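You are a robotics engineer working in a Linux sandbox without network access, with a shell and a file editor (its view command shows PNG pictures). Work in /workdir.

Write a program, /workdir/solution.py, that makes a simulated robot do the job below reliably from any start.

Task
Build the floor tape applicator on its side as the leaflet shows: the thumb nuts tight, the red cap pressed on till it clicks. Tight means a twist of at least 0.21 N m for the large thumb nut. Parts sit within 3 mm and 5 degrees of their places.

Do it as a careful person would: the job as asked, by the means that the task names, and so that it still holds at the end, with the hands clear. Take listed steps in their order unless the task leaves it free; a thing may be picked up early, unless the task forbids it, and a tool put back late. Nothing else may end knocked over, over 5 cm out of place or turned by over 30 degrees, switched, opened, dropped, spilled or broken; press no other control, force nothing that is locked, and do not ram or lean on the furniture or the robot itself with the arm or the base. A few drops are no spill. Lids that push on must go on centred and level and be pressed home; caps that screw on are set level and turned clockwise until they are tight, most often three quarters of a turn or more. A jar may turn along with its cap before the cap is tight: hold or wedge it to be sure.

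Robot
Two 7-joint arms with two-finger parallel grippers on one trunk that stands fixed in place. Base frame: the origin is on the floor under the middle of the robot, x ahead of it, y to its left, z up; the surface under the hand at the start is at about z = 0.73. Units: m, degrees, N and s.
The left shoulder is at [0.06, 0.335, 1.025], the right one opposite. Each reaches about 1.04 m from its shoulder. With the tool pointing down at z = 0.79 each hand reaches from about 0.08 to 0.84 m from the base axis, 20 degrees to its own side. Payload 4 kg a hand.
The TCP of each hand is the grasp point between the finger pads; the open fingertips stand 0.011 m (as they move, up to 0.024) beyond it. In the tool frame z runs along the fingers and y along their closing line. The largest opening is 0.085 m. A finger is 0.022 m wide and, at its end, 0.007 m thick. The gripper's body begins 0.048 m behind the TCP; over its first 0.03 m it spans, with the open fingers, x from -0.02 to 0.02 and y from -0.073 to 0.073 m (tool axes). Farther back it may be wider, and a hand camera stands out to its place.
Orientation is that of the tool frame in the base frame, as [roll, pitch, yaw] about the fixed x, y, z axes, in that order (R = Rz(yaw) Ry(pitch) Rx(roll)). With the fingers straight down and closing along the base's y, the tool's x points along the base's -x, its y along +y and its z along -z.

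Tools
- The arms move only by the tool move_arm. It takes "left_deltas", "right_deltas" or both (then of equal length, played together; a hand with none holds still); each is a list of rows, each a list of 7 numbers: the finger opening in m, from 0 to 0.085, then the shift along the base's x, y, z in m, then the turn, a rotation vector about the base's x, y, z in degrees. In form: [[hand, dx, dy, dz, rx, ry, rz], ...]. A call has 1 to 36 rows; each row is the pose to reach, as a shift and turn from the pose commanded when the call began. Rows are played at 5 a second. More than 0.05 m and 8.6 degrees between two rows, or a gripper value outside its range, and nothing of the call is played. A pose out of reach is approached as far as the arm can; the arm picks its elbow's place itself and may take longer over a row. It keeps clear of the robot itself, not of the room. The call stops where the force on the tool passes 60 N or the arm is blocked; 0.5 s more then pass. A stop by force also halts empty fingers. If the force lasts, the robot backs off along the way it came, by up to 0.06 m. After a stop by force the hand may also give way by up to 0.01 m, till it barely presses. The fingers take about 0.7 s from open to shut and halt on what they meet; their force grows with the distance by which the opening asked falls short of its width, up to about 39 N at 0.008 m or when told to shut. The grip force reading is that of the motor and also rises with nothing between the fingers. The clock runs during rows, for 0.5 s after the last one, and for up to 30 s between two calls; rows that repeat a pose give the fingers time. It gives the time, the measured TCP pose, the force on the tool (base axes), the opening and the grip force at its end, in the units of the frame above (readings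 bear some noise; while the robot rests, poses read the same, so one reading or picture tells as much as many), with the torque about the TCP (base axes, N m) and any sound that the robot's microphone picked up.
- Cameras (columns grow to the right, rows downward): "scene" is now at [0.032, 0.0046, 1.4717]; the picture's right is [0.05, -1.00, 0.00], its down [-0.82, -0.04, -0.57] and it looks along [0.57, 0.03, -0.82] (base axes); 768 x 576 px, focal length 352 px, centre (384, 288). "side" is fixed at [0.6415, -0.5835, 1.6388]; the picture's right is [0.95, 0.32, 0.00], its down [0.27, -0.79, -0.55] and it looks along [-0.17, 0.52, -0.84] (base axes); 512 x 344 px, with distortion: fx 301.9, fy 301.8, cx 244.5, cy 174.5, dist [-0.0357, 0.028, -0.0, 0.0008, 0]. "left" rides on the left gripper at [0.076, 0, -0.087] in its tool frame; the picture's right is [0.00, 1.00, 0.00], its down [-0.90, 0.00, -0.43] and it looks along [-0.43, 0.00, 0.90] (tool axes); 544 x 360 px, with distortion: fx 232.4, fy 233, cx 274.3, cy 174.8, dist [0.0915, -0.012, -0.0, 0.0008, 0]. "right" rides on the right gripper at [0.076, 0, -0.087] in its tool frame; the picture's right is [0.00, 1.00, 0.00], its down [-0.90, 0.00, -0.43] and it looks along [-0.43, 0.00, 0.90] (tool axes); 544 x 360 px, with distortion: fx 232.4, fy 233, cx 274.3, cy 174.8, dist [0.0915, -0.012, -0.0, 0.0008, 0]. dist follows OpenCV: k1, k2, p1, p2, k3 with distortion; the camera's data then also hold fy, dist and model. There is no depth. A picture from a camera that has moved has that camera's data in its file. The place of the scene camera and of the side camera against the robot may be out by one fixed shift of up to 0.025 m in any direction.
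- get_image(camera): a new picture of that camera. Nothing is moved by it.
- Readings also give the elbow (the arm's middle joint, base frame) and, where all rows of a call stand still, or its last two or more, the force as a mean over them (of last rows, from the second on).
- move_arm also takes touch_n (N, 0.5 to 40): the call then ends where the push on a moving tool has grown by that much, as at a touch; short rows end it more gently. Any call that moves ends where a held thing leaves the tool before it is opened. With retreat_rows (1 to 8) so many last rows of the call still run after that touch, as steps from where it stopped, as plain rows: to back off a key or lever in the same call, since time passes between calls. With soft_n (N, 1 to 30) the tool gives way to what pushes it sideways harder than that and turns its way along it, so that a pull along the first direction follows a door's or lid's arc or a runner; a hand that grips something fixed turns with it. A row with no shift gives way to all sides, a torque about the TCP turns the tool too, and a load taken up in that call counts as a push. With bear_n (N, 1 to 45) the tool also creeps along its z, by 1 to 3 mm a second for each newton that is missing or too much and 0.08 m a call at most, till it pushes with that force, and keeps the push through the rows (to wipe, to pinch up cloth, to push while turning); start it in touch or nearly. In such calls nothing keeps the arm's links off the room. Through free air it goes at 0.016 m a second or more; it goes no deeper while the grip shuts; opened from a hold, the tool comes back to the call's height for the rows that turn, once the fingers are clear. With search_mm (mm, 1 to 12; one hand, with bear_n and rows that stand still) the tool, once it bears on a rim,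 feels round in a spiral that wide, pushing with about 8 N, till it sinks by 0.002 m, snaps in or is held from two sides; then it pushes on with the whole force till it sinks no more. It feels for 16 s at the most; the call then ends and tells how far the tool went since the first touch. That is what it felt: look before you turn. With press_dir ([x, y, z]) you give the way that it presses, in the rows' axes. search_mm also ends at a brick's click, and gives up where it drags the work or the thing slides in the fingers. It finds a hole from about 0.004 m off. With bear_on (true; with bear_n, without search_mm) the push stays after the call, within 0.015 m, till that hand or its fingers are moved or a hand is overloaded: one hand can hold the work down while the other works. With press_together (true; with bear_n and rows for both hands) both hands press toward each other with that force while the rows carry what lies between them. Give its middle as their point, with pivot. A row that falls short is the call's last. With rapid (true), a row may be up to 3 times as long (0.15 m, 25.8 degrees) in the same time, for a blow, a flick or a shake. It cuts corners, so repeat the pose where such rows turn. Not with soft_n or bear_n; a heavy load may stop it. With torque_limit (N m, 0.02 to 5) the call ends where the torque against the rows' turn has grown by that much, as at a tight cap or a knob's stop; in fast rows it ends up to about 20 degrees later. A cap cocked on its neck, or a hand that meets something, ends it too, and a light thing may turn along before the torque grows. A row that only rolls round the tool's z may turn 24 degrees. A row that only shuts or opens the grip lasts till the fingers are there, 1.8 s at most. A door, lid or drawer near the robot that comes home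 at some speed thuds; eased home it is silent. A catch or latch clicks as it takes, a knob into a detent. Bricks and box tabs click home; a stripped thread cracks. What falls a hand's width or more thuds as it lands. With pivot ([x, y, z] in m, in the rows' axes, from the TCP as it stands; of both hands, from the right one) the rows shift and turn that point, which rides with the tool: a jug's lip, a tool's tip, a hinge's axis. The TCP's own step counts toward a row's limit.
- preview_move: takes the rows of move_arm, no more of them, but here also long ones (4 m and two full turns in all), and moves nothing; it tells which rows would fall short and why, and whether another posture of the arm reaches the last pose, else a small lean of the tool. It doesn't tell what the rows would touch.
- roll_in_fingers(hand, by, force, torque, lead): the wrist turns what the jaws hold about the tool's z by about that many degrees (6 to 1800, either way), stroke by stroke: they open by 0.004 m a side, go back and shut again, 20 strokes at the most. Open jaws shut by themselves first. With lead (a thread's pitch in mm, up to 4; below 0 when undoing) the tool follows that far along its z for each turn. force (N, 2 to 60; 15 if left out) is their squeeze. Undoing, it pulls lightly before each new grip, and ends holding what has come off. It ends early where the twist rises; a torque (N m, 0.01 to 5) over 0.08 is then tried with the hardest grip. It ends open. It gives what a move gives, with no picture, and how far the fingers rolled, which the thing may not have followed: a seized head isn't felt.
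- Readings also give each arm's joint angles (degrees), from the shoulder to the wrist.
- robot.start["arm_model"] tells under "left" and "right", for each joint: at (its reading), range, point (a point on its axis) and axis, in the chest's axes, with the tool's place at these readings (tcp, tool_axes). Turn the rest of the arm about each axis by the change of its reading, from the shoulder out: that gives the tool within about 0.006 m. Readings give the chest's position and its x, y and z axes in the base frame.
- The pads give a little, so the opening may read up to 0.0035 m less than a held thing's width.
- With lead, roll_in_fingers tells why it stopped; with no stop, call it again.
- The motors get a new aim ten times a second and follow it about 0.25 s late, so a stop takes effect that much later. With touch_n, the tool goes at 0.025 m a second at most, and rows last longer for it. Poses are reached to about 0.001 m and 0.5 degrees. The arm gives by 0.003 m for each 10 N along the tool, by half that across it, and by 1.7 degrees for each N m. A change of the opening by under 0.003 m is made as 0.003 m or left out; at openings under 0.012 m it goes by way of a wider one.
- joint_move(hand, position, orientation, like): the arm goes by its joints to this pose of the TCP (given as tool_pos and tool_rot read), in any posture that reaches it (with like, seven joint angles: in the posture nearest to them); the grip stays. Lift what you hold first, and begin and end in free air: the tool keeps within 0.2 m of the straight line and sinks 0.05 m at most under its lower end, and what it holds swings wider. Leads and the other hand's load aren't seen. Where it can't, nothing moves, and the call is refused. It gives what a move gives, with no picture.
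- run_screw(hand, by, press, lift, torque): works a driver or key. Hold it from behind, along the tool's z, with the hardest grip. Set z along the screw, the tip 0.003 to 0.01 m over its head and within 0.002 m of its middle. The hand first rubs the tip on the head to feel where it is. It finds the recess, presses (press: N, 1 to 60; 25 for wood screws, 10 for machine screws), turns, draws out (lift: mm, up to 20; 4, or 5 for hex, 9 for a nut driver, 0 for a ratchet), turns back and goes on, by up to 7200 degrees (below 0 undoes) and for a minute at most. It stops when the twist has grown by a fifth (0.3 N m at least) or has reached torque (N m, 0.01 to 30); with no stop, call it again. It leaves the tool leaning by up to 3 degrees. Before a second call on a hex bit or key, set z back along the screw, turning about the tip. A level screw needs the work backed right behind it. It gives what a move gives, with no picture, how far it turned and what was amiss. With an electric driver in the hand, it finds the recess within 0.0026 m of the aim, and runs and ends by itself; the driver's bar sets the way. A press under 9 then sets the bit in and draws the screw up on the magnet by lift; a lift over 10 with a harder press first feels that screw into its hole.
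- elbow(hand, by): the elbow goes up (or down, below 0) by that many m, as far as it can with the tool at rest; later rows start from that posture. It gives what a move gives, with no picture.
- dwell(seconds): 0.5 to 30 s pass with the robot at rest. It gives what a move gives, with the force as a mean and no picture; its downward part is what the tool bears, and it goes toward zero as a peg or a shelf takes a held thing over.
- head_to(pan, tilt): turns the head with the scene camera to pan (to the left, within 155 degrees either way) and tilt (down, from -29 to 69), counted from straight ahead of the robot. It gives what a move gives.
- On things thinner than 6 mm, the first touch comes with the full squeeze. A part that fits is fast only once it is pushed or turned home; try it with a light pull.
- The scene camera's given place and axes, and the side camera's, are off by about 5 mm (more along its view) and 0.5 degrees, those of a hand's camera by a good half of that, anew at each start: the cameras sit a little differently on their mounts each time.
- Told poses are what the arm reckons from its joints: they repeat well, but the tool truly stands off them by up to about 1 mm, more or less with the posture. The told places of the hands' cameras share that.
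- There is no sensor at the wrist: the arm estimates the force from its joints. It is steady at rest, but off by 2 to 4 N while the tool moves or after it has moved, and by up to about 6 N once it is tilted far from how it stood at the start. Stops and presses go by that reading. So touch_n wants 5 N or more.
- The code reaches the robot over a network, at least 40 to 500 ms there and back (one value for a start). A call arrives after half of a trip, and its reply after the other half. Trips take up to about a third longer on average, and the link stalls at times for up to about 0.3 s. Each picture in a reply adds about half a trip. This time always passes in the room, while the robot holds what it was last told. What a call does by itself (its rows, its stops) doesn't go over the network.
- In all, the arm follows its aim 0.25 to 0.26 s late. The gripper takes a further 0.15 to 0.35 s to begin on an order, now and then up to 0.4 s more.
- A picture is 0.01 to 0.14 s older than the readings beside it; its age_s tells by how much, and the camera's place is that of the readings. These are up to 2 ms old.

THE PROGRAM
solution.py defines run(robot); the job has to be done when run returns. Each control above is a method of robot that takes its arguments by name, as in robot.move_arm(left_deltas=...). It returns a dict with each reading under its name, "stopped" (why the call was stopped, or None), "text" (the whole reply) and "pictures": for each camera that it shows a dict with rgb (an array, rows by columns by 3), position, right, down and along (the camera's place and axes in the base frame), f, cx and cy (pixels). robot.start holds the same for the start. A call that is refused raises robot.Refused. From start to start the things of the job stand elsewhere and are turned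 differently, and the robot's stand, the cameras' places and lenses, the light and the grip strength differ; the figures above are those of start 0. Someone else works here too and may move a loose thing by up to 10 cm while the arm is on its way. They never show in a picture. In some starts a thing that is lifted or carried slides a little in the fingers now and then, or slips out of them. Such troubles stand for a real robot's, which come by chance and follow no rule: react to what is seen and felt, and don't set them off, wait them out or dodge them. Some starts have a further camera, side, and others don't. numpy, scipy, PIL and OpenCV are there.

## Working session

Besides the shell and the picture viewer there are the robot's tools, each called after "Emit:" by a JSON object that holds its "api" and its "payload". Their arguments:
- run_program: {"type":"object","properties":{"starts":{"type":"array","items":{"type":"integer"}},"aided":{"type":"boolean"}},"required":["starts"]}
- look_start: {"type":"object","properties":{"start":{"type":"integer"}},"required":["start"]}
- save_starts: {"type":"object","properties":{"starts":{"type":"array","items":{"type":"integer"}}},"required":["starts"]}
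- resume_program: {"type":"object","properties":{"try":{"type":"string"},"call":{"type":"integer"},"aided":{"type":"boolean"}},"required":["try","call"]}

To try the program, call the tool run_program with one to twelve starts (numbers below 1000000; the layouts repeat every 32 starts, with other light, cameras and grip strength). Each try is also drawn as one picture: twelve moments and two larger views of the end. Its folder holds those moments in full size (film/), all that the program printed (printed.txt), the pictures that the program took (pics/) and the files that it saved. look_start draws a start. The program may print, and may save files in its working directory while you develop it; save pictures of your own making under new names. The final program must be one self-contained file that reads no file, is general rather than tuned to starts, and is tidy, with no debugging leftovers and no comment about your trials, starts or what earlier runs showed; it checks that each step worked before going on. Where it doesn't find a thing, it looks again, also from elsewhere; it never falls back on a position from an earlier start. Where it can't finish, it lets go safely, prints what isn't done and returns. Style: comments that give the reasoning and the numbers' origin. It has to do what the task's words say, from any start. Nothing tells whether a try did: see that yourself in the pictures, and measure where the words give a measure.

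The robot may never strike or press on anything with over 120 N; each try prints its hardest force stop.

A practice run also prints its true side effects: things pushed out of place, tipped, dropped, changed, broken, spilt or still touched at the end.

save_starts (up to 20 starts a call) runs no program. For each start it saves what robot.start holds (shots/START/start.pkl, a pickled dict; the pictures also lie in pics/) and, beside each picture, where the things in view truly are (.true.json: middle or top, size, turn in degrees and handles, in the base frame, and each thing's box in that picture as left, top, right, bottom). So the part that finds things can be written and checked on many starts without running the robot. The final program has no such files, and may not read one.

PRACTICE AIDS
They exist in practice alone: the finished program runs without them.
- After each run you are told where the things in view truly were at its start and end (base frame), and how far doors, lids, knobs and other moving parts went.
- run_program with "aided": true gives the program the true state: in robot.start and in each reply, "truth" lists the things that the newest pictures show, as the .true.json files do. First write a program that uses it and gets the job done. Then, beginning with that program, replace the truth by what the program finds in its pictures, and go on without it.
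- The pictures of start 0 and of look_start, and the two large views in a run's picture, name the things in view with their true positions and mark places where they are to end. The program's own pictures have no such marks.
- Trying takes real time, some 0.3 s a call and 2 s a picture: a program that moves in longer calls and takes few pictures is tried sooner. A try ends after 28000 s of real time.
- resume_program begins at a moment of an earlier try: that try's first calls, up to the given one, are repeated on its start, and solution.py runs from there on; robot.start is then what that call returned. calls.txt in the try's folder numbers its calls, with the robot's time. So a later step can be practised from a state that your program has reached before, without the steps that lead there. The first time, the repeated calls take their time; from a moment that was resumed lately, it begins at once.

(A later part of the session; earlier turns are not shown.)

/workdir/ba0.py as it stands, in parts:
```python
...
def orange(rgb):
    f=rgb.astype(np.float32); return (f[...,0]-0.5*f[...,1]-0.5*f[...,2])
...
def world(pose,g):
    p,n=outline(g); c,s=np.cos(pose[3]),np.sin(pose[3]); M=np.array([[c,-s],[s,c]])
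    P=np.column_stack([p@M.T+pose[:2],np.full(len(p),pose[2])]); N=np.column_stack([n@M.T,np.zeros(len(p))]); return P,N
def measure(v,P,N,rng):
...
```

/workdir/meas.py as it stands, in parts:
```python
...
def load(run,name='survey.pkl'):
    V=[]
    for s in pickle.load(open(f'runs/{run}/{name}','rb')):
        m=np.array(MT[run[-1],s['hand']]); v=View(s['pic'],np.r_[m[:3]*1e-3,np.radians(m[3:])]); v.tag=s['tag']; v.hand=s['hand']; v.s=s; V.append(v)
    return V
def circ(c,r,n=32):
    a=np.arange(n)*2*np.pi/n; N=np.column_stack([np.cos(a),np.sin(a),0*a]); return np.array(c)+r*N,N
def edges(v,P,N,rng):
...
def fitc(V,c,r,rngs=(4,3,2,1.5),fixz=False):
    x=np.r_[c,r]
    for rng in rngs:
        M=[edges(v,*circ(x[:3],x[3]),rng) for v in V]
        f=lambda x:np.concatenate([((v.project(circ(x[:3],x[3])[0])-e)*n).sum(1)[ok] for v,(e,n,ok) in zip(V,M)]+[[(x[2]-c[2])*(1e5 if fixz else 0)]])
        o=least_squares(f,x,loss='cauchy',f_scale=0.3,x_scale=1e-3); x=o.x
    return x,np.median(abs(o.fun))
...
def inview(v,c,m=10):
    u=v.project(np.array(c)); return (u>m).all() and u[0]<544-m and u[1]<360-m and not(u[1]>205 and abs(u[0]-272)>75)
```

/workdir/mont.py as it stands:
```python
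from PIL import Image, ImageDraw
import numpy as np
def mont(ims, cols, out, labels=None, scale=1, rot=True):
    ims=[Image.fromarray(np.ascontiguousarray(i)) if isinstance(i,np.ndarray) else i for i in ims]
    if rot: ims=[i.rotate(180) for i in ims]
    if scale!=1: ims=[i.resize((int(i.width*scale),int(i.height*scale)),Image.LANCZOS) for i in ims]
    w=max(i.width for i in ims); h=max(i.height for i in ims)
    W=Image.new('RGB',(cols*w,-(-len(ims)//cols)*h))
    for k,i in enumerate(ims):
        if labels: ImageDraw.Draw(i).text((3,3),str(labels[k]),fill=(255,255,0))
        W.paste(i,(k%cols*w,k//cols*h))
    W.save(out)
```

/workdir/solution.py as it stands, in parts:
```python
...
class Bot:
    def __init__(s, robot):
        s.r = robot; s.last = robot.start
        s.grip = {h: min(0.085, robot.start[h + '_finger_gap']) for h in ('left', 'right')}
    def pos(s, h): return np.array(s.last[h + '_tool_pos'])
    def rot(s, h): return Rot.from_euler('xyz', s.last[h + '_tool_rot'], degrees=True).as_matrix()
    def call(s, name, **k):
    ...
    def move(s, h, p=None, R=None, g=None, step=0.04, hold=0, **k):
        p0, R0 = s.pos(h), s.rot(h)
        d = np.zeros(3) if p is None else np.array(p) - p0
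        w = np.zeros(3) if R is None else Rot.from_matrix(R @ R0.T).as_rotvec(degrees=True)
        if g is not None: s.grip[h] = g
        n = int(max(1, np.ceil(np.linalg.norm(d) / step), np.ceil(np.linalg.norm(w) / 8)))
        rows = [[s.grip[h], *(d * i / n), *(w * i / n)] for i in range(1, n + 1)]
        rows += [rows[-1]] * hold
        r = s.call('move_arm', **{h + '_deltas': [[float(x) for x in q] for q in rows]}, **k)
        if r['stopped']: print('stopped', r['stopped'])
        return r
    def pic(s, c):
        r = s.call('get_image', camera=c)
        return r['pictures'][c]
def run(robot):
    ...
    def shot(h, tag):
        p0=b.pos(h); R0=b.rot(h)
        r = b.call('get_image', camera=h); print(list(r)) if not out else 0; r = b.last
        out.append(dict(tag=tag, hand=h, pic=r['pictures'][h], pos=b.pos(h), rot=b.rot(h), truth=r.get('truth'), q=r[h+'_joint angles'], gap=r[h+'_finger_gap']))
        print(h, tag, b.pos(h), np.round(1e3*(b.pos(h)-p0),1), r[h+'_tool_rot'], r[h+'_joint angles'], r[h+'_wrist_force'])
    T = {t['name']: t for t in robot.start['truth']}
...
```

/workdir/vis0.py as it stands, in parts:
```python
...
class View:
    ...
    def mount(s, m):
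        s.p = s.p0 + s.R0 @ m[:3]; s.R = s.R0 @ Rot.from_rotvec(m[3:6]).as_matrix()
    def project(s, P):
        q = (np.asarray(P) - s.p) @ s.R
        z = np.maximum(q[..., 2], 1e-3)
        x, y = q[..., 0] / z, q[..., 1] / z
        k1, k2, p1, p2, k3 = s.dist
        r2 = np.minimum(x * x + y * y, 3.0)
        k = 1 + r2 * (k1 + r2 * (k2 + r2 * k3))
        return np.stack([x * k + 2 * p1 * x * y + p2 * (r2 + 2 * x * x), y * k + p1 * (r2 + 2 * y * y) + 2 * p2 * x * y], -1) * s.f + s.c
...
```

View /workdir/v/a.png

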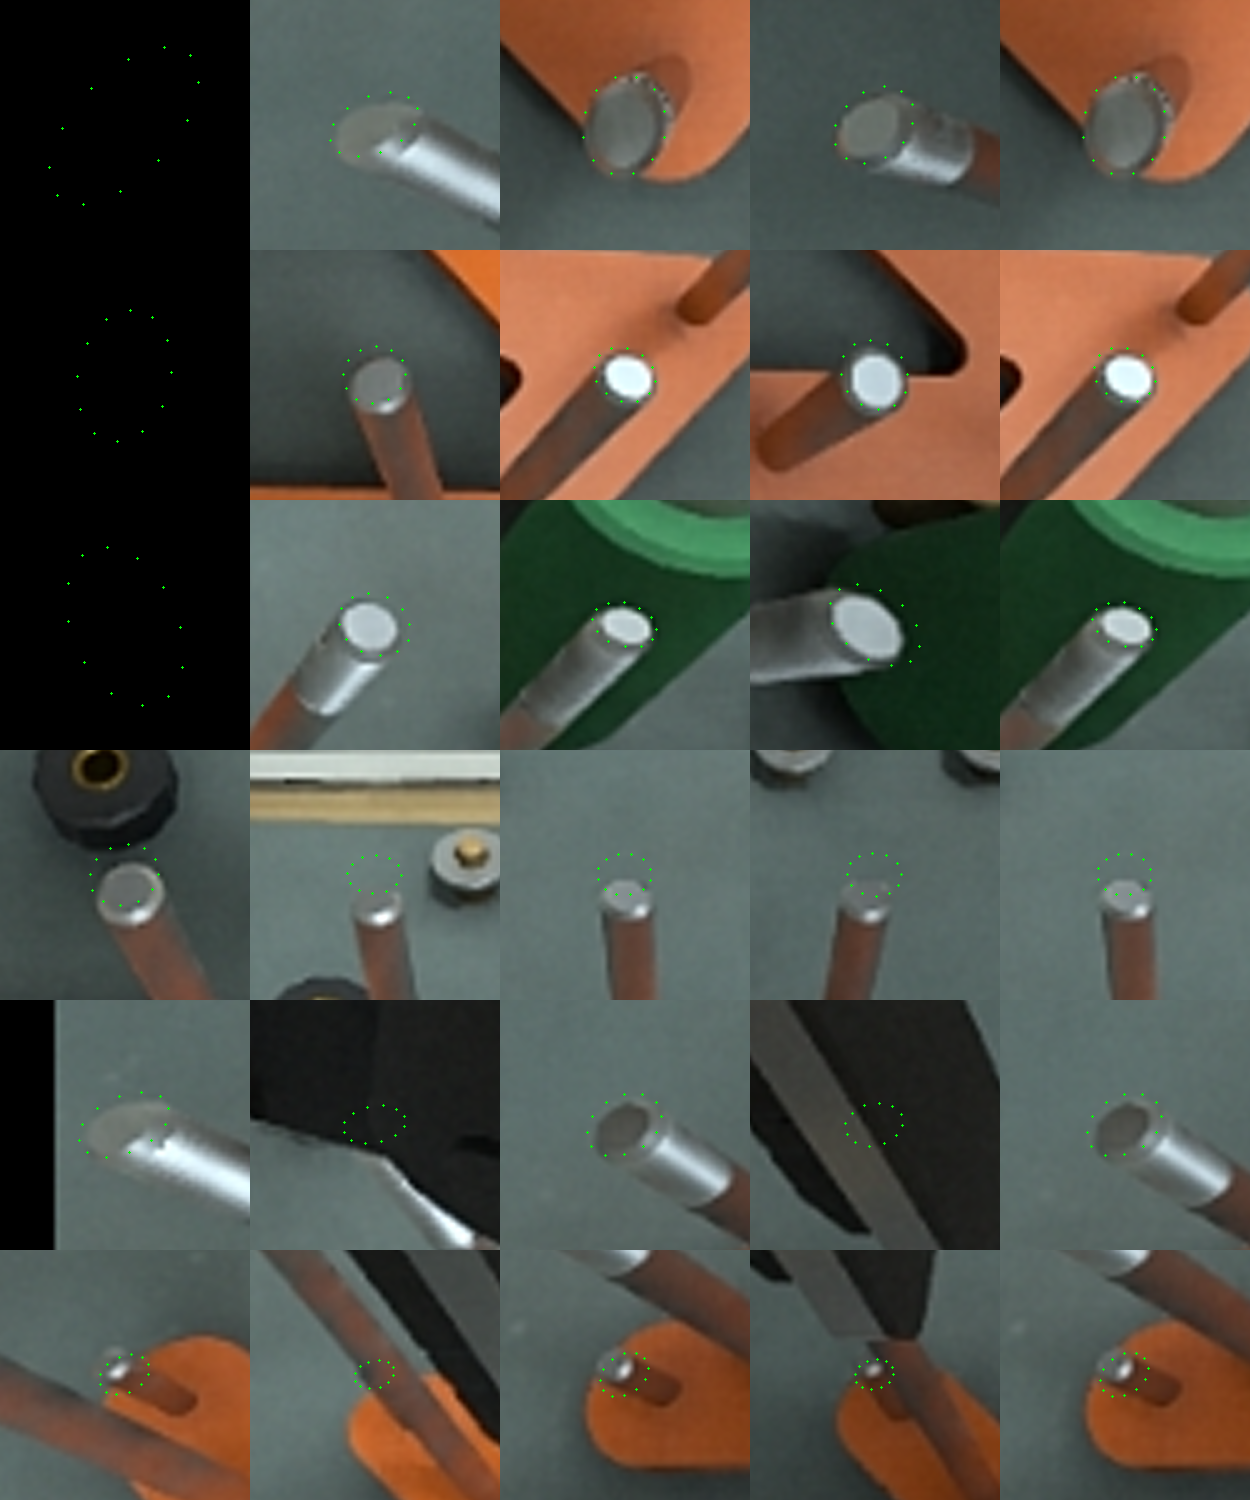

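```bash
cd /workdir; cat > t3.py <<'E'
from meas import *
for run,A in (('006_start0',np.array([0.4385,0.0998,0])),('006_start1',np.array([0.4386,-0.0001,0]))):
  V=[v for v in load(run) if v.tag!='g']
  for nm,(u,w,z) in dict(A=(0,0,.852),G=(.104,-.002,.837),P=(.18,-.004,.851),S=(.095,.095,.846),H=(-.01,.1,.851),L=(-.033,.122,.770)).items():
    c=A+[w,-u,z]; W=[v for v in V if inview(v,c)]
    x,e=fitc(W,c,.003,(3,2,1.5,1.2,1.2)); print(nm,len(W),'u,v,z,r',np.array([A[1]-x[1],x[0]-A[0],x[2],x[3]])*1e3,e.round(2))
V=load('004_start0')+load('006_start0')
def show(nm,c,cs,tags):
    W=[v for v in V if v.tag in tags and inview(v,c+np.array([0,0,cs[0][1]]))]
    for r,z in cs:
        x,e=fitc(W,np.array(c)+[0,0,z],r,(3,2,1.5,1.2)); print(nm,len(W),(r,z),'->',(x-[0,0,.74,0])*1e3,e.round(2))
for u,w in ((0,0),(.104,-.002),(.18,-.004),(.095,.095),(-.01,.1)):
    show('hole',[0.398+w,0.43-u,.74],[(.0047,.016)],('frame','handle'))
show('press',[.442,-.18,.74],[(.0047,.074),(.011,.074),(.021,.065)],('press','guide','baseR'))
show('guide',[.381,-.235,.74],[(.0047,.074),(.011,.074)],('press','guide','tape'))
show('tape',[.425,-.363,.74],[(.038,.05),(.0405,.05),(.056,.05)],('tape','guide'))
show('disc',[.578,-.23,.74],[(.0047,.02),(.01,.02),(.045,.004)],('disc','nut','press'))
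show('hub',[.625,-.384,.74],[(.0047,.049),(.011,.049),(.045,.034)],('hub','cap','tape'))
show('nut',[.656,-.215,.74],[(.0042,.014),(.0058,.014),(.014,.014)],('nut','disc'))
show('wash',[.668,-.05,.74],[(.011,.010),(.0035,.015)],('wash','baseB'))
show('wheel',[.682,.314,.74],[(.0047,.016),(.021,.016),(.027,.016)],('wheel','wheel2','spacer'))
show('spacer',[.686,.247,.74],[(.0047,.042),(.009,.042)],('wheel','spacer'))
show('hA',[.573,.4345,.74],[(.0047,.074)],('handle',))
show('hB',[.573,.402,.74],[(.0047,.074)],('handle','wheel'))
E
python3 t3.py
```

```text
A 32 u,v,z,r [ -0.37  -0.22 851.66   2.99] 0.23
G 34 u,v,z,r [104.58  -2.54 836.89   3.08] 0.24
P 18 u,v,z,r [179.34  -4.35 852.06   3.07] 0.28
S 32 u,v,z,r [ 94.61  94.55 846.14   3.03] 0.22
H 28 u,v,z,r [-10.19  99.51 851.9    2.94] 0.21
L 28 u,v,z,r [-32.25 121.86 770.37   1.89] 0.24
A 31 u,v,z,r [ -0.46  -0.32 851.66   3.01] 0.24
G 30 u,v,z,r [104.57  -2.66 836.48   3.17] 0.21
P 19 u,v,z,r [179.63  -4.37 851.62   3.12] 0.21
S 32 u,v,z,r [ 94.47  94.67 845.77   3.01] 0.26
H 24 u,v,z,r [-10.4   99.51 851.8    2.92] 0.28
L 24 u,v,z,r [-33.01 121.93 770.57   2.54] 0.3
hole 2 (0.0047, 0.016) -> [398.29 431.07  14.6    4.77] 0.11
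hole 2 (0.0047, 0.016) -> [395.85 324.91  14.6    4.68] 0.18
hole 2 (0.0047, 0.016) -> [394.03 249.29  15.06   4.8 ] 0.16
hole 3 (0.0047, 0.016) -> [492.56 334.94  17.18   4.5 ] 0.13
hole 2 (0.0047, 0.016) -> [497.55 439.32  17.48   4.59] 0.06
press 5 (0.0047, 0.074) -> [ 442.17 -179.74   74.42    4.53] 0.21
press 5 (0.011, 0.074) -> [ 442.14 -179.78   74.56   11.97] 0.14
press 5 (0.021, 0.065) -> [ 441.31 -180.14   65.49   20.97] 0.29
guide 5 (0.0047, 0.074) -> [ 381.33 -234.66   73.43    4.54] 0.16
guide 5 (0.011, 0.074) -> [ 381.32 -234.71   73.64   11.02] 0.14
tape 3 (0.038, 0.05) -> [ 425.19 -362.7    51.3    37.89] 0.13
tape 3 (0.0405, 0.05) -> [ 425.25 -362.74   51.23   40.48] 0.16
tape 3 (0.056, 0.05) -> [ 425.   -362.83   51.11   55.45] 0.25
disc 5 (0.0047, 0.02) -> [ 577.89 -229.64   20.8     4.67] 0.22
disc 5 (0.01, 0.02) -> [ 578.6  -229.78   19.26   10.45] 0.19
disc 5 (0.045, 0.004) -> [ 579.38 -229.75    1.8    45.77] 0.28
hub 5 (0.0047, 0.049) -> [ 625.45 -383.69   49.22    4.42] 0.17
hub 5 (0.011, 0.049) -> [ 624.97 -383.78   49.18   11.23] 0.3
hub 5 (0.045, 0.034) -> [ 625.37 -383.72   34.55   44.83] 0.18
nut 4 (0.0042, 0.014) -> [ 656.1  -214.69   14.77    4.41] 0.16
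nut 4 (0.0058, 0.014) -> [ 656.09 -214.69   14.78    4.41] 0.16
nut 4 (0.014, 0.014) -> [ 656.36 -214.79   13.49   14.59] 0.26
wash 2 (0.011, 0.01) -> [668.68 -49.7    9.85  11.02] 0.14
wash 2 (0.0035, 0.015) -> [667.86 -49.67  14.24   3.69] 0.21
wheel 6 (0.0047, 0.016) -> [681.86 313.99  15.99   4.43] 0.19
wheel 6 (0.021, 0.016) -> [681.83 313.95  16.28  20.99] 0.16
wheel 6 (0.027, 0.016) -> [682.41 313.77  16.52  26.53] 0.26
spacer 3 (0.0047, 0.042) -> [685.78 247.15  41.44   4.43] 0.18
spacer 3 (0.009, 0.042) -> [685.52 247.14  41.86   8.53] 0.18
hA 2 (0.0047, 0.074) -> [572.92 434.82  74.21   4.49] 0.12
hB 3 (0.0047, 0.074) -> [572.82 402.86  74.4    4.53] 0.18
```

```bash
cd /workdir
cat > core1.py <<'E'
import numpy as np, cv2, pickle, time
from scipy import ndimage
from scipy.optimize import least_squares
from scipy.spatial.transform import Rotation as Rot
np.set_printoptions(precision=2,suppress=True,linewidth=200)
MM=1e-3
UP=np.array([0,0,1.])
DOWN = np.diag([-1.0, 1.0, -1.0])
def turn(v): return Rot.from_rotvec(v, degrees=True).as_matrix()
def rotvec(R): return Rot.from_matrix(R).as_rotvec(degrees=True)
def Rz(a): return turn([0,0,a])
LOG=open('log.txt','w')
def log(*a): print(*a,file=LOG,flush=True)
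def tip(g): return 0.011+np.sqrt(0.05715**2-(g/2-0.0055)**2)-0.0436
E
sed -n '/^class View/,$p' vis0.py >> core1.py
sed -n '/^def orange/,/^if __name__/p' ba0.py | sed '$d' >> core1.py
sed -n '/^def circ/,/^def crop/p' meas.py | sed '$d' >> core1.py
cat >> core1.py <<'E'
G=np.array([179.3,92.3,96.5,-12.35,99.1,14.55,12.35,14,147.3,14.2,86,82.6,3.65,84.65,-35.7,121.4,14.15])*MM
STUD=dict(A=(0,0,100),G=(105,-2.3,85),P=(180,-4,100),S=(95,95,94),H=(-10,100,100),L=(-32.6,122.6,19))
class Arm:
    def __init__(s,bot,h):
        s.b=bot; s.h=h; s.sign=1 if h=='left' else -1; s.g=0.085; s.yaw=0.; s.mount=np.zeros(6); s.sync()
    def read(s,k): return np.array(s.b.last[s.h+'_'+k])
    def sync(s):
        s.p=s.read('tool_pos'); s.setR(Rot.from_euler('xyz',s.read('tool_rot'),degrees=True).as_matrix())
    def setR(s,R):
        s.R=R; z=-R[:,2]; ax=np.cross(UP,z); n=np.linalg.norm(ax)
        s.lean=ax/max(n,1e-9)*np.degrees(np.arctan2(n,z[2]))
        M=turn(-s.lean)@R@DOWN; y=np.degrees(np.arctan2(M[1,0],M[0,0])); s.yaw+=(y-s.yaw+180)%360-180
    def play(s,poses,**k):
        rows=[[float(g),*map(float,p-s.p),*map(float,rotvec(R@s.R.T))] for g,p,R in poses]
        r=s.b.call('move_arm',**{s.h+'_deltas':rows},**k)
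        s.g=poses[-1][0]
        if r['stopped'] or 'bear_n' in k or 'soft_n' in k: s.sync()
        else: s.p=poses[-1][1]; s.setR(poses[-1][2])
        log(f"[{s.b.n}] t{r['time']} {s.h} p",s.read('tool_pos')*1e3,'err',(s.read('tool_pos')-poses[-1][1])*1e3,'F',s.read('wrist_force'),'T',s.read('wrist_torque'),'gap',s.read('finger_gap'),s.read('grip_force'),k or '',r['stopped'] or '')
        extra=[l for l in r['text'].split('\n') if not l.startswith(('left','right','time','chest','head'))]
        if extra: log('     >>',extra)
        return r
    def go(s,p=None,yaw=None,lean=None,g=None,step=0.04,ease=True,hold=0,**k):
        p0,y0,l0=s.p,s.yaw,s.lean
        p=p0 if p is None else np.array(p,float); yaw=y0 if yaw is None else yaw; lean=l0 if lean is None else np.array(lean,float); g=s.g if g is None else g
        n=max(np.linalg.norm(p-p0)/step,(abs(yaw-y0)+np.linalg.norm(lean-l0))/8)
        n=int(np.ceil(n*(1.5 if ease else 1)+1e-6)); t=np.arange(1,n+1)/n
        if ease: t=t*t*(3-2*t)
        poses=[(g,p0+a*(p-p0),turn(l0+a*(lean-l0))@Rz(y0+a*(yaw-y0))@DOWN) for a in t]; poses+=poses[-1:]*hold
        m=36 if abs(yaw-y0)<150 else 18
        for i in range(0,len(poses),m):
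            r=s.play(poses[i:i+m],**k)
            if r['stopped']: break
        return r
    def grip(s,g): return s.play([(g,s.p,s.R)]*2)
    def look(s,tag=''):
        r=s.b.call('get_image',camera=s.h); v=View(r['pictures'][s.h],s.mount)
        s.b.shots.append(dict(tag=tag,hand=s.h,pic=v.pic,pos=s.p.copy(),rot=s.R.copy(),gap=s.read('finger_gap'),truth=r.get('truth'),arm=s,n=s.b.n)); return v
class Bot:
    def __init__(s,robot):
        s.r=robot; s.last=dict(robot.start); s.n=0; s.shots=[]; s.L=Arm(s,'left'); s.R=Arm(s,'right')
    def call(s,name,**k):
        r=getattr(s.r,name)(**k); s.n+=1; s.last={**s.last,**r}; return r
    def truth(s,name): return [t for t in s.last['truth'] if t['name']==name]
    def save(s):
        for d in s.shots:
            if 'arm' in d: d['mount']=d.pop('arm').mount
        pickle.dump(s.shots,open('shots.pkl','wb'))
def calibrate(a,A0):
    c=np.r_[A0+[0.05,-0.07],0]; V=[]
    for yaw,z,lean in ((0,.9,0),(90,.9,0),(180,.9,0),(90,.98,0),(0,.92,25),(0,.92,-20)):
        a.go(c+[0,0,z],a.sign*yaw,[0,lean,0]); V.append(a.look('cal')); V[-1].o=orange(V[-1].rgb)
    x=np.r_[A0,0.752,np.radians(-91.3),np.zeros(6)]
    for rng in (12,8,5,3,2,2):
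        for v in V: v.mount(x[4:])
        M=[measure(v,*world(x[:4],G),rng) for v in V]
        def res(x):
            P,N=world(x[:4],G); r=[]
            for v,(e,n,ok) in zip(V,M):
                v.mount(x[4:]); r.append(((v.project(P)-e)*n).sum(1)[ok])
            return np.concatenate(r)
        o=least_squares(res,x,loss='soft_l1',f_scale=0.4,x_scale=1e-3); x=o.x
    a.mount=x[4:]; a.rig=x[:4]; log('CAL',a.h,x[:3]*1e3,np.degrees(x[3]),x[4:7]*1e3,np.degrees(x[7:]),np.median(abs(o.fun)))
def stud(a,k):
    u,v,z=np.array(STUD[k])*MM; return a.rig[:3]+Rz(np.degrees(a.rig[3])+1.273)@np.array([u-0.35*MM,v-0.3*MM,z])
def fitxyz(V,c,circles,rngs=(5,3,2,1.5),fixz=False):
    x=np.array(c,float)
    def pts(x):
        L=[circ(x+[0,0,z*MM],r*MM) for r,z in circles]; return np.vstack([l[0] for l in L]),np.vstack([l[1] for l in L])
    for rng in rngs:
        M=[edges(v,*pts(x),rng) for v in V]
        f=lambda x:np.concatenate([((v.project(pts(x)[0])-e)*n).sum(1)[ok] for v,(e,n,ok) in zip(V,M)]+[[(x[2]-c[2])*(1e4 if fixz else 0)]])
        o=least_squares(f,x,loss='soft_l1',f_scale=0.3,x_scale=1e-3); x=o.x
    return x
E
cat > exp1.py <<'E'
# name, height, grip width, tip height over part bottom, circles
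PT=dict(disc=('spool disc',20,21,6,[(4.5,20),(45,4)]),guide=('guide roller',74,22,48,[(4.5,74),(11,74)]),wheel=('applicator wheel',16,58,2,[(4.5,16),(21,16)]),
 spacer=('axle spacer',42,18,20,[(4.5,42),(8.6,42)]),hub=('spool hub',49,22,36,[(4.5,49),(45,34)]),press=('pressure roller',74,50,40,[(4.5,74),(12,74)]),
 washer=('steel washer',2,22,-3,[(11,2)]),nut=('large thumb nut',14,29,2,[(4.4,14)]),tape=('blue court tape roll',50,18,30,[(38,50),(40.5,50)]),cap=('spool cap',17,20,5,[(10,15)]))
SAFE=0.90
def up(a,z=SAFE): a.go([a.p[0],a.p[1],z])
def pick(b,a,k,c,yaw=0):
    name,H,w,tz,cs=PT[k]; c=np.array(c,float); g=min(0.085,w*MM+0.016)
    a.go([c[0]+0.03,c[1],max(a.p[2],SAFE)],yaw,[0,0,0],g=0.085)
    a.go([c[0]+0.03,c[1],max(0.83,c[2]+H*MM+0.04)]); V=[a.look(k+' see')]
    c=fitxyz(V,c,cs,fixz=True); log('found',k,c*1e3)
    off=np.array([0,0.047*a.sign,0]) if k=='tape' else np.zeros(3)
    if k=='tape': off=Rz(yaw)@off
    a.go(c+off+[0,0,H*MM+0.035],g=g); a.go(c+off+[0,0,tz*MM+tip(w*MM)],step=0.012,touch_n=10)
    a.grip(0.0); a.rel=c-a.p; a.look(k+' gripped')
    a.go(a.p+[0,0,0.03],step=0.01); up(a,0.865+max(0,-a.rel[2])+0.01)
def put(b,a,k,st,zb,yaw=0):
    name,H,w,tz,cs=PT[k]; S=stud(a,st); rel=Rz(yaw-a.yaw)@a.rel
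    a.go(np.r_[S[:2]-rel[:2],a.p[2]],yaw); a.go(S+[0,0,0.006]-rel)
    v=a.look(k+' held'); c=fitxyz([v],a.p+rel,cs,(3,2,1.5),fixz=True); c2=fitxyz([v],a.p+rel,cs,(3,2,1.5)); log('held',k,'off',(c-a.p-rel)*1e3,(c2-a.p-rel)*1e3)
    rel[:2]=(c-a.p)[:2]
    a.go(S+[0,0,0.002]-rel)
    r=a.go(S-[0,0,0.008]-rel,step=0.001,ease=False,touch_n=6)
    if r['stopped']:
        a.look(k+' stuck'); a.play([(a.g,a.p,a.R)]*3,bear_n=8,search_mm=4)
    z=max(zb+0.001-rel[2],S[2]-0.044)
    if k=='tape': z=max(zb+0.001-rel[2],S[2]-0.02)
    if k=='washer': z+=0.004
    log('drop',(z+rel[2]-zb)*1e3)
    a.go(np.r_[a.p[:2],z],step=0.004,ease=False,touch_n=8); a.look(k+' down')
    a.grip(min(0.085,w*MM+0.010)); up(a); a.go(a.p+[0.03,0,0],g=0.085); a.look(k+' placed'); log('TRUTH',[(t['centre'],t['tilt']) for t in b.truth(name)])
def run(robot):
    b=Bot(robot); L,R=b.L,b.R
    try:
        T=lambda k,i=0:(lambda t:np.r_[t['centre'][:2],t['foot_top_z'][0]])([t for t in robot.start['truth'] if t['name']==PT[k][0]][i])
        A0=np.array([t for t in robot.start['truth'] if t['name']=='side frame'][0]['centre'][:2])+[-0.0075,-0.245]
        park=lambda a:(up(a,0.95),a.go([0.4,a.sign*0.45,1.0],0,[0,0,0]))
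        park(R); calibrate(L,A0); park(L); calibrate(R,A0)
        R.go([A0[0]-0.07,A0[1]-0.05,0.9],0,[0,0,0]); 
        for g in (0.085,0.058,0.022):
            R.go([A0[0]-0.07,A0[1]-0.05,0.745+tip(g)],g=g); R.go(R.p-[0,0,0.012],step=0.0005,ease=False,touch_n=6); log('TIP',g,R.p[2]-0.74,tip(g)); up(R,0.79)
        up(R)
        pick(b,R,'disc',T('disc')); put(b,R,'disc','S',0.752)
        pick(b,R,'guide',T('guide')); put(b,R,'guide','G',0.752); park(R)
        pick(b,L,'wheel',T('wheel',0)); put(b,L,'wheel','A',0.752); park(L)
        pick(b,R,'tape',T('tape')); put(b,R,'tape','S',0.756); park(R)
        pick(b,L,'spacer',T('spacer')); put(b,L,'spacer','A',0.768); park(L)
        pick(b,R,'hub',T('hub')); put(b,R,'hub','S',0.776); park(R)
        pick(b,L,'wheel',T('wheel',1)); put(b,L,'wheel','A',0.810); park(L)
        pick(b,R,'press',T('press')); put(b,R,'press','P',0.752); park(R)
    finally: b.save()
E
cat core1.py exp1.py > solution.py; python3 -c "exec(open('solution.py').read())"
```

```text
(no output)
```

Emit:
{"api": "run_program", "payload": {"starts": [9], "aided": true}}

```text
start 9: the program ran to its end; ended at 346 s after 219 calls; force stops 0; side effects: none; picture: runs/007_start9/film.png
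truly, at the start (base frame, m): applicator wheel middle [0.603, 0.37, 0.748], turned -90.0 degrees; applicator wheel middle [0.642, 0.275, 0.748], turned -92.0 degrees; axle spacer middle [0.642, 0.162, 0.761], turned 21.0 degrees; pressure roller middle [0.434, -0.195, 0.777], turned -179.0 degrees; guide roller middle [0.363, -0.292, 0.777], turned 139.0 degrees; spool disc middle [0.528, -0.28, 0.75], turned -90.0 degrees; blue court tape roll middle [0.352, -0.467, 0.765], turned 116.0 degrees; spool hub middle [0.528, -0.405, 0.765], turned -90.0 degrees; applicator handle middle [0.523, 0.314, 0.777], turned -90.0 degrees; side frame middle [0.396, 0.295, 0.752], turned -90.0 degrees; steel washer middle [0.618, -0.045, 0.749], turned -90.0 degrees; steel washer middle [0.618, -0.1, 0.749], turned -90.0 degrees; steel washer middle [0.618, -0.155, 0.749], turned -90.0 degrees; large thumb nut middle [0.571, -0.125, 0.747], turned 134.0 degrees; large thumb nut middle [0.618, -0.288, 0.747], turned -90.0 degrees; large thumb nut middle [0.604, -0.429, 0.747], turned 100.0 degrees
truly, at the end (base frame, m): applicator wheel middle [0.388, 0.05, 0.76], turned -90.0 degrees; applicator wheel middle [0.388, 0.051, 0.818], turned -93.0 degrees; axle spacer middle [0.389, 0.05, 0.789], turned 23.0 degrees; pressure roller middle [0.375, -0.177, 0.766], turned -109.0 degrees; guide roller middle [0.386, -0.055, 0.789], turned 139.0 degrees; spool disc middle [0.483, -0.044, 0.762], turned -90.0 degrees; blue court tape roll middle [0.484, -0.05, 0.781], turned 114.0 degrees; spool hub middle [0.483, -0.045, 0.83], turned -91.0 degrees; applicator handle middle [0.523, 0.314, 0.777], turned -90.0 degrees; side frame middle [0.396, 0.295, 0.752], turned -90.0 degrees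; steel washer middle [0.618, -0.045, 0.749], turned -90.0 degrees; steel washer middle [0.618, -0.1, 0.749], turned -90.0 degrees; steel washer middle [0.618, -0.155, 0.749], turned -90.0 degrees; large thumb nut middle [0.571, -0.125, 0.747], turned 134.0 degrees; large thumb nut middle [0.618, -0.288, 0.747], turned -90.0 degrees; large thumb nut middle [0.604, -0.429, 0.747], turned 100.0 degrees
```

```bash
cd /workdir; grep -v -E "^\[.*gap [0-9.]+ [0-9.]+  $" runs/007_start9/log.txt | cut -c1-260
```

```text
CAL left [388.37  49.03 750.92] -91.1686844677578 [-3.9  -0.29  4.82] [-0.24  0.41  0.18] 0.12830140875486373
CAL right [388.35  48.23 752.19] -91.07547960958468 [0.19 0.44 2.12] [ 0.3   0.34 -0.04] 0.08186829782413231
[31] t62.1 right p [318.2  -0.1 751.3] err [-0.3  -0.1   7.34] F [ 0.3 -1.   4.2] T [-0.05 -0.15  0.29] gap 0.0851 0.3 {'touch_n': 6} stopped in row 15 (right hand): the force on the tool changed by as much as was asked; the commanded pose now lies on the row'
     >> ["stopped in row 15 (right hand): the force on the tool changed by as much as was asked; the commanded pose now lies on the row's line, as far along as the tool got"]
TIP 0.085 0.011299999999999977 0.010955969740094176
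[34] t68.3 right p [318.5  -0.1 759.7] err [ 0.   -0.1   7.21] F [0.4 0.2 2.1] T [-0.07  0.01  0.18] gap 0.0582 0.2 {'touch_n': 6} stopped in row 17 (right hand): the force on the tool changed by as much as was asked; the commanded pose now lies on the row's l
     >> ["stopped in row 17 (right hand): the force on the tool changed by as much as was asked; the commanded pose now lies on the row's line, as far along as the tool got"]
TIP 0.058 0.01970000000000005 0.019494841395285956
[37] t74.5 right p [318.2   0.4 764.3] err [-0.3   0.4   7.02] F [-0.8 -1.4  1.7] T [ 0.25 -0.06  0.06] gap 0.0224 0.1 {'touch_n': 6} stopped in row 17 (right hand): the force on the tool changed by as much as was asked; the commanded pose now lies on the row'
     >> ["stopped in row 17 (right hand): the force on the tool changed by as much as was asked; the commanded pose now lies on the row's line, as far along as the tool got"]
TIP 0.022 0.02429999999999999 0.024284729936952326
found disc [ 528.31 -281.05  740.01]
[44] t84.6 right p [ 529.1 -281.   770.3] err [ 0.79  0.05 -0.04] F [ 0.5 -0.8  2.3] T [-0.03  0.09  0.17] gap 0.0368 0.0 {'touch_n': 10} 
held disc off [-0.96 -0.92 -0.16] [-0.58 -0.95 -0.71]
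[53] t96.0 right p [484.5 -45.2 868.7] err [ 0.16 -0.02  0.18] F [ 0.  -0.7  2.3] T [ 0.07 -0.02  0.1 ] gap 0.0221 30.3 {'touch_n': 6} 
drop 19.8616998786203
[54] t99.9 right p [484.5 -45.3 802. ] err [ 0.16 -0.12 -0.19] F [-0.2 -0.7  1.8] T [ 0.15 -0.14  0.2 ] gap 0.0221 29.8 {'touch_n': 8} 
TRUTH [([0.483, -0.045, 0.762], 0)]
found guide [ 363.06 -292.83  740.  ]
[64] t111.6 right p [ 363.2 -292.7  812.5] err [0.14 0.13 0.22] F [ 0.5 -1.1  0.9] T [0.15 0.09 0.26] gap 0.0384 0.1 {'touch_n': 10} 
held guide off [-1.12 -0.3  -0.  ] [ 0.98 -0.87 -2.95]
[73] t123.1 right p [387.7 -56.7 901.3] err [ 0.47 -0.56 -0.18] F [-0.1 -1.   1.3] T [ 0.2  -0.07  0.35] gap 0.0221 29.6 {'touch_n': 6} 
drop 1.0000000000000009
[74] t127.6 right p [387.8 -56.  825.5] err [0.57 0.14 0.22] F [ 0.2 -1.7  2. ] T [0.21 0.04 0.14] gap 0.0221 30.0 {'touch_n': 8} 
TRUTH [([0.386, -0.055, 0.789], 0)]
found wheel [602.18 367.95 739.98]
[86] t144.5 left p [602.  367.9 761. ] err [-0.18 -0.05 -0.48] F [-0.6  0.2  1.5] T [-0.08 -0.01  0.06] gap 0.0742 0.0 {'touch_n': 10} 
held wheel off [-0.52 -1.07 -0.76] [ 0.46 -1.08 -1.93]
[95] t156.3 left p [388.5  50.4 872.6] err [-0.09 -0.05  8.18] F [ 0.7 -1.   0.2] T [0.12 0.13 0.21] gap 0.0579 29.6 {'touch_n': 6} stopped in row 5 (left hand): the force on the tool changed by as much as was asked; the commanded pose now lies on the row's li
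     >> ["stopped in row 5 (left hand): the force on the tool changed by as much as was asked; the commanded pose now lies on the row's line, as far along as the tool got"]
[97] t164.7 left p [386.7  49.3 802.7] err [ -1.8  -1.1 -69.9] F [ 0.1 -0.8 -0.2] T [0.06 0.02 0.23] gap 0.0579 29.4 {'bear_n': 8, 'search_mm': 4} stopped in row 3 (left hand): it sank and bears again, or is held from two sides; the commanded pose is now the m
     >> ['the left tool went since the first touch: [-0.002, -0.0009, -0.0698]', 'stopped in row 3 (left hand): it sank and bears again, or is held from two sides; the commanded pose is now the measured one']
drop 33.425657525880894
[98] t165.7 left p [386.6  49.4 807.4] err [-0.1   0.1   0.48] F [ 0.7 -0.9 -1.5] T [ 0.12  0.14 -0.09] gap 0.0579 29.9 {'touch_n': 8} 
TRUTH [([0.388, 0.05, 0.76], 0), ([0.642, 0.275, 0.748], 0)]
found tape [ 352.19 -467.87  740.06]
[110] t180.2 right p [ 352.9 -515.5  794.4] err [ 0.71 -0.63 -0.1 ] F [-0.4 -0.3  1.5] T [ 0.11 -0.07  0.29] gap 0.0339 0.1 {'touch_n': 10} 
held tape off [ 0.19  0.6  -0.02] [ 0.4   0.83 -0.49]
[119] t193.1 right p [483.9 -94.3 892. ] err [ 0.71 -0.61 -0.64] F [ 0.4 -0.9 -0.3] T [ 0.13 -0.01  0.18] gap 0.0198 30.0 {'touch_n': 6} 
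drop 15.749831849807826
[120] t197.0 right p [483.2 -94.4 825.1] err [ 0.01 -0.71 -1.09] F [-0.3 -1.8 -0.7] T [ 0.09 -0.17  0.19] gap 0.0198 30.1 {'touch_n': 8} 
TRUTH [([0.484, -0.05, 0.781], 0)]
found spacer [640.88 160.2  740.  ]
[132] t214.9 left p [640.9 160.5 784.3] err [ 0.02  0.3  -0.14] F [ 0.5 -0.6  0.8] T [0.01 0.07 0.14] gap 0.0346 0.1 {'touch_n': 10} 
held spacer off [-1.45 -1.23 -0.  ] [-0.19 -1.26 -1.54]
[141] t225.7 left p [389.4  50.3 895.2] err [-0.12 -0.31  7.84] F [ 0.  -0.7  1.1] T [0.12 0.03 0.16] gap 0.0163 29.6 {'touch_n': 6} stopped in row 7 (left hand): the force on the tool changed by as much as was asked; the commanded pose now lies on the row's l
     >> ["stopped in row 7 (left hand): the force on the tool changed by as much as was asked; the commanded pose now lies on the row's line, as far along as the tool got"]
[143] t236.3 left p [387.   48.8 815.5] err [ -2.4  -1.5 -79.7] F [ 0.  -0.9 -0.1] T [ 0.06 -0.01  0.18] gap 0.0163 30.6 {'bear_n': 8, 'search_mm': 4} 
     >> ['the left tool went since the first touch: [-0.0026, -0.0008, -0.0799]']
drop 1.0000000000000009
[144] t237.1 left p [387.1  49.1 813.1] err [ 0.1   0.3  -0.34] F [ 0.2 -2.   0.2] T [0.19 0.01 0.12] gap 0.0163 29.9 {'touch_n': 8} 
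TRUTH [([0.389, 0.05, 0.789], 0)]
     >> ['the left upper arm leant on something, up to 56 N', 'hardest press of base, trunk or arm so far: 56 N']
     >> ['the left upper arm leant on something, up to 57 N', 'hardest press of base, trunk or arm so far: 57 N']
     >> ['the left upper arm leant on something, up to 56 N', 'hardest press of base, trunk or arm so far: 57 N']
found hub [ 528.1  -405.97  739.95]
     >> ['the left upper arm leant on something, up to 54 N', 'hardest press of base, trunk or arm so far: 57 N']
[156] t253.4 right p [ 528.6 -406.4  799.7] err [ 0.5  -0.43 -0.53] F [-1.1 -1.8  2.8] T [ 0.18 -0.16  0.19] gap 0.0381 0.1 {'touch_n': 10} 
     >> ['the left upper arm leant on something, up to 53 N', 'hardest press of base, trunk or arm so far: 57 N']
     >> ['the left upper arm leant on something, up to 53 N', 'hardest press of base, trunk or arm so far: 57 N']
     >> ['the left upper arm leant on something, up to 52 N', 'hardest press of base, trunk or arm so far: 57 N']
     >> ['the left upper arm leant on something, up to 53 N', 'hardest press of base, trunk or arm so far: 57 N']
     >> ['the left upper arm leant on something, up to 53 N', 'hardest press of base, trunk or arm so far: 57 N']
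     >> ['the left upper arm leant on something, up to 52 N', 'hardest press of base, trunk or arm so far: 57 N']
held hub off [-0.62 -1.23 -0.02] [-0.3  -1.17 -0.49]
     >> ['the left upper arm leant on something, up to 51 N', 'hardest press of base, trunk or arm so far: 57 N']
[165] t267.0 right p [484.9 -46.  898.2] err [ 0.9  -1.13 -0.28] F [-1.5 -0.2  1.9] T [ 0.05 -0.08  0.26] gap 0.024 30.3 {'touch_n': 6} 
     >> ['the left upper arm leant on something, up to 51 N', 'hardest press of base, trunk or arm so far: 57 N']
drop 1.0000000000000009
[166] t269.8 right p [484.1 -44.9 866.3] err [ 0.1  -0.03 29.02] F [-0.5 -0.5 -0.1] T [-0.06 -0.02  0.22] gap 0.024 29.4 {'touch_n': 8} stopped in row 11 (right hand): the force on the tool changed by as much as was asked; the commanded pose now lies on the ro
     >> ['the left upper arm leant on something, up to 51 N', 'hardest press of base, trunk or arm so far: 57 N', "stopped in row 11 (right hand): the force on the tool changed by as much as was asked; the commanded pose now lies on the row's line, as far alon
     >> ['the left upper arm leant on something, up to 20 N', 'hardest press of base, trunk or arm so far: 57 N']
     >> ['the left upper arm leant on something, up to 18 N', 'hardest press of base, trunk or arm so far: 57 N']
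     >> ['the left upper arm leant on something, up to 18 N', 'hardest press of base, trunk or arm so far: 57 N']
TRUTH [([0.483, -0.045, 0.83], 2)]
     >> ['the left upper arm leant on something, up to 18 N', 'hardest press of base, trunk or arm so far: 57 N']
     >> ['the left upper arm leant on something, up to 29 N', 'hardest press of base, trunk or arm so far: 57 N']
     >> ['the left upper arm leant on something, up to 26 N', 'hardest press of base, trunk or arm so far: 57 N']
     >> ['hardest press of base, trunk or arm so far: 57 N']
found wheel [641.06 272.64 739.98]
     >> ['hardest press of base, trunk or arm so far: 57 N']
[178] t287.6 left p [644.  268.1 763.9] err [ 2.94 -4.54  2.42] F [-1.  -0.3  1.8] T [-0.01 -0.18  0.19] gap 0.0739 0.0 {'touch_n': 10} 
     >> ['hardest press of base, trunk or arm so far: 57 N']
     >> ['hardest press of base, trunk or arm so far: 57 N']
     >> ['hardest press of base, trunk or arm so far: 57 N']
     >> ['hardest press of base, trunk or arm so far: 57 N']
     >> ['hardest press of base, trunk or arm so far: 57 N']
     >> ['hardest press of base, trunk or arm so far: 57 N']
held wheel off [-0.35 -1.14  0.  ] [-1.76 -1.37  1.33]
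     >> ['hardest press of base, trunk or arm so far: 57 N']
[187] t299.4 left p [390.6  46.  875.5] err [ 2.17 -4.52 11.08] F [-0.9 -0.2  0.8] T [ 0.02 -0.13  0.26] gap 0.0579 29.5 {'touch_n': 6} stopped in row 6 (left hand): the force on the tool changed by as much as was asked; the commanded pose now lies on the row'
     >> ['hardest press of base, trunk or arm so far: 57 N', "stopped in row 6 (left hand): the force on the tool changed by as much as was asked; the commanded pose now lies on the row's line, as far along as the tool got"]
[189] t306.7 left p [389.4  50.1 834.5] err [ -1.2   4.1 -41. ] F [-1.6 -1.3  2.2] T [-0.07 -0.1   0.11] gap 0.0579 30.1 {'bear_n': 8, 'search_mm': 4} stopped in row 3 (left hand): it sank and bears again, or is held from two sides; the commanded pose is now t
     >> ['the left tool went since the first touch: [-0.0012, 0.0038, -0.0413]', 'hardest press of base, trunk or arm so far: 57 N', 'stopped in row 3 (left hand): it sank and bears again, or is held from two sides; the commanded pose is now the measured one']
drop 1.0000000000000009
[190] t307.4 left p [389.4  50.1 834.4] err [0.   0.   1.91] F [-2.  -0.2  6.1] T [-0.06 -0.05  0.12] gap 0.0579 29.7 {'touch_n': 8} 
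     >> ['hardest press of base, trunk or arm so far: 57 N']
     >> ['hardest press of base, trunk or arm so far: 57 N']
     >> ['hardest press of base, trunk or arm so far: 57 N']
     >> ['hardest press of base, trunk or arm so far: 57 N']
TRUTH [([0.388, 0.05, 0.76], 0), ([0.388, 0.051, 0.818], 0)]
     >> ['hardest press of base, trunk or arm so far: 57 N']
[197] t316.1 left p [403.1 384.4 991.7] err [  3.1 -65.6  -8.3] F [ 0.  -0.3 -0.8] T [-0.01  0.03 -0.04] gap 0.0848 0.1  stopped in row 14 (left hand): the arm was blocked (upper arm on something outside); the commanded pose is now the measured one
     >> ['the left upper arm leant on something, up to 25 N', 'hardest press of base, trunk or arm so far: 57 N', 'stops so far: 1', 'stopped in row 14 (left hand): the arm was blocked (upper arm on something outside); the commanded pose is now the measured on
     >> ['the left upper arm leant on something, up to 8 N', 'hardest press of base, trunk or arm so far: 57 N', 'stops so far: 1']
     >> ['hardest press of base, trunk or arm so far: 57 N', 'stops so far: 1']
found press [ 434. -195.  740.]
     >> ['hardest press of base, trunk or arm so far: 57 N', 'stops so far: 1']
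[202] t324.9 right p [ 433.5 -194.4  800. ] err [-0.5   0.6  -1.12] F [-1.2 -0.1  1.5] T [ 0.11 -0.18  0.1 ] gap 0.0659 0.1 {'touch_n': 10} 
     >> ['hardest press of base, trunk or arm so far: 57 N', 'stops so far: 1']
     >> ['hardest press of base, trunk or arm so far: 57 N', 'stops so far: 1']
     >> ['hardest press of base, trunk or arm so far: 57 N', 'stops so far: 1']
     >> ['hardest press of base, trunk or arm so far: 57 N', 'stops so far: 1']
     >> ['hardest press of base, trunk or arm so far: 57 N', 'stops so far: 1']
     >> ['hardest press of base, trunk or arm so far: 57 N', 'stops so far: 1']
held press off [ 0.56  1.1  -0.  ] [0.58 1.15 0.01]
     >> ['hardest press of base, trunk or arm so far: 57 N', 'stops so far: 1']
[211] t336.3 right p [ 384.5 -133.   904.5] err [ 0.38 -0.46 -0.81] F [0.2 0.3 1.9] T [-0.24  0.    0.14] gap 0.0 24.3 {'touch_n': 6} 
     >> ['hardest press of base, trunk or arm so far: 57 N', 'stops so far: 1']
drop 1.0000000000000009
[212] t338.8 right p [ 384.9 -132.8  875.2] err [ 0.78 -0.26 61.08] F [-0.9 -1.8  3.5] T [ 0.23 -0.17  0.15] gap 0.0 24.1 {'touch_n': 8} stopped in row 10 (right hand): the force on the tool changed by as much as was asked; the commanded pose now lies on the r
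     >> ['hardest press of base, trunk or arm so far: 57 N', 'stops so far: 1', "stopped in row 10 (right hand): the force on the tool changed by as much as was asked; the commanded pose now lies on the row's line, as far along as the tool got"]
     >> ['hardest press of base, trunk or arm so far: 57 N', 'stops so far: 1']
     >> ['hardest press of base, trunk or arm so far: 57 N', 'stops so far: 1']
     >> ['hardest press of base, trunk or arm so far: 57 N', 'stops so far: 1']
TRUTH [([0.375, -0.177, 0.766], 90)]
     >> ['hardest press of base, trunk or arm so far: 57 N', 'stops so far: 1']
     >> ['the left upper arm leant on something, up to 9 N', 'hardest press of base, trunk or arm so far: 57 N', 'stops so far: 1']
```

```bash
cd /workdir; grep -E "^\[(19[6-9]|20[0-9]|14[6-9]|150)\]" runs/007_start9/log.txt | cut -c1-170; python3 -c "
import pickle
from mont import *
S=pickle.load(open('runs/007_start9/shots.pkl','rb'))
T=[s for s in S if s['tag'] in ('disc held','wheel stuck','tape down','tape placed','hub down','press see','press gripped','press held','press placed')][:12]
mont([s['pic']['rgb'] for s in T],3,'v/a.png',[s['tag'] for s in T])
"
```

```text
[146] t238.5 left p [387.1  49.1 813.2] err [ 0.1   0.3  -0.24] F [ 0.2 -2.   0.4] T [0.19 0.   0.12] gap 0.0282 0.0  
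[147] t239.8 left p [387.   48.7 900.5] err [ 0.  -0.1  0.5] F [-0.4  0.7 -1.9] T [-0.27  0.02 -0.09] gap 0.0282 0.1  
[148] t241.3 left p [416.9  48.6 899.5] err [-0.1 -0.2 -0.5] F [-2.4 -0.7 -0.3] T [-0.07 -0.3   0.07] gap 0.0851 0.1  
[150] t242.3 left p [417.1  48.6 950.1] err [ 0.1 -0.2  0.1] F [-0.1 -0.6 -1.1] T [-0.03 -0.06 -0.14] gap 0.0851 0.0  
[196] t312.9 left p [419.4  49.8 950. ] err [ 0.  -0.3  0. ] F [-0.9 -1.1 -2.4] T [ 0.06 -0.11 -0.09] gap 0.0848 0.0  
[197] t316.1 left p [403.1 384.4 991.7] err [  3.1 -65.6  -8.3] F [ 0.  -0.3 -0.8] T [-0.01  0.03 -0.04] gap 0.0848 0.1  stopped in row 14 (left hand): the arm was blocke
[198] t318.7 right p [ 464.  -194.6  999.1] err [ 0.   0.4 -0.9] F [-0.5 -2.3 -0.6] T [ 0.25 -0.16  0.21] gap 0.0851 0.0  
[199] t320.6 right p [ 463.6 -194.7  852.7] err [-0.4  0.3 -1.3] F [ 1.2 -1.   1.9] T [0.14 0.12 0.07] gap 0.0851 0.1  
[201] t322.1 right p [ 434.5 -194.8  848.6] err [ 0.5  0.2 -0.4] F [ 0.7 -0.2 -0.3] T [0.09 0.09 0.3 ] gap 0.0659 0.0  
[202] t324.9 right p [ 433.5 -194.4  800. ] err [-0.5   0.6  -1.12] F [-1.2 -0.1  1.5] T [ 0.11 -0.18  0.1 ] gap 0.0659 0.1 {'touch_n': 10} 
[203] t326.8 right p [ 433.7 -194.5  800.3] err [-0.3   0.5  -0.82] F [-1.4 -0.1  1.6] T [ 0.09 -0.2   0.11] gap 0.0 23.7  
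[205] t328.5 right p [ 434.1 -194.6  830.4] err [ 0.1   0.4  -0.72] F [-1.1 -1.7  0.2] T [ 0.31 -0.18  0.18] gap 0.0 24.4  
[206] t330.6 right p [ 435.  -195.3  935. ] err [ 1.   -0.3  -1.12] F [-0.7 -1.2  0. ] T [ 0.25 -0.13  0.11] gap 0.0 24.2  
[207] t331.9 right p [ 384.4 -131.4  934.9] err [-0.27  0.04 -1.22] F [ 0.  -2.3  0.8] T [ 0.29 -0.1   0.18] gap 0.0 24.2  
[208] t332.7 right p [ 385.  -131.2  918. ] err [ 0.33  0.24 -1.31] F [ 0.4 -1.7  2.4] T [0.3  0.02 0.2 ] gap 0.0 24.3  
```

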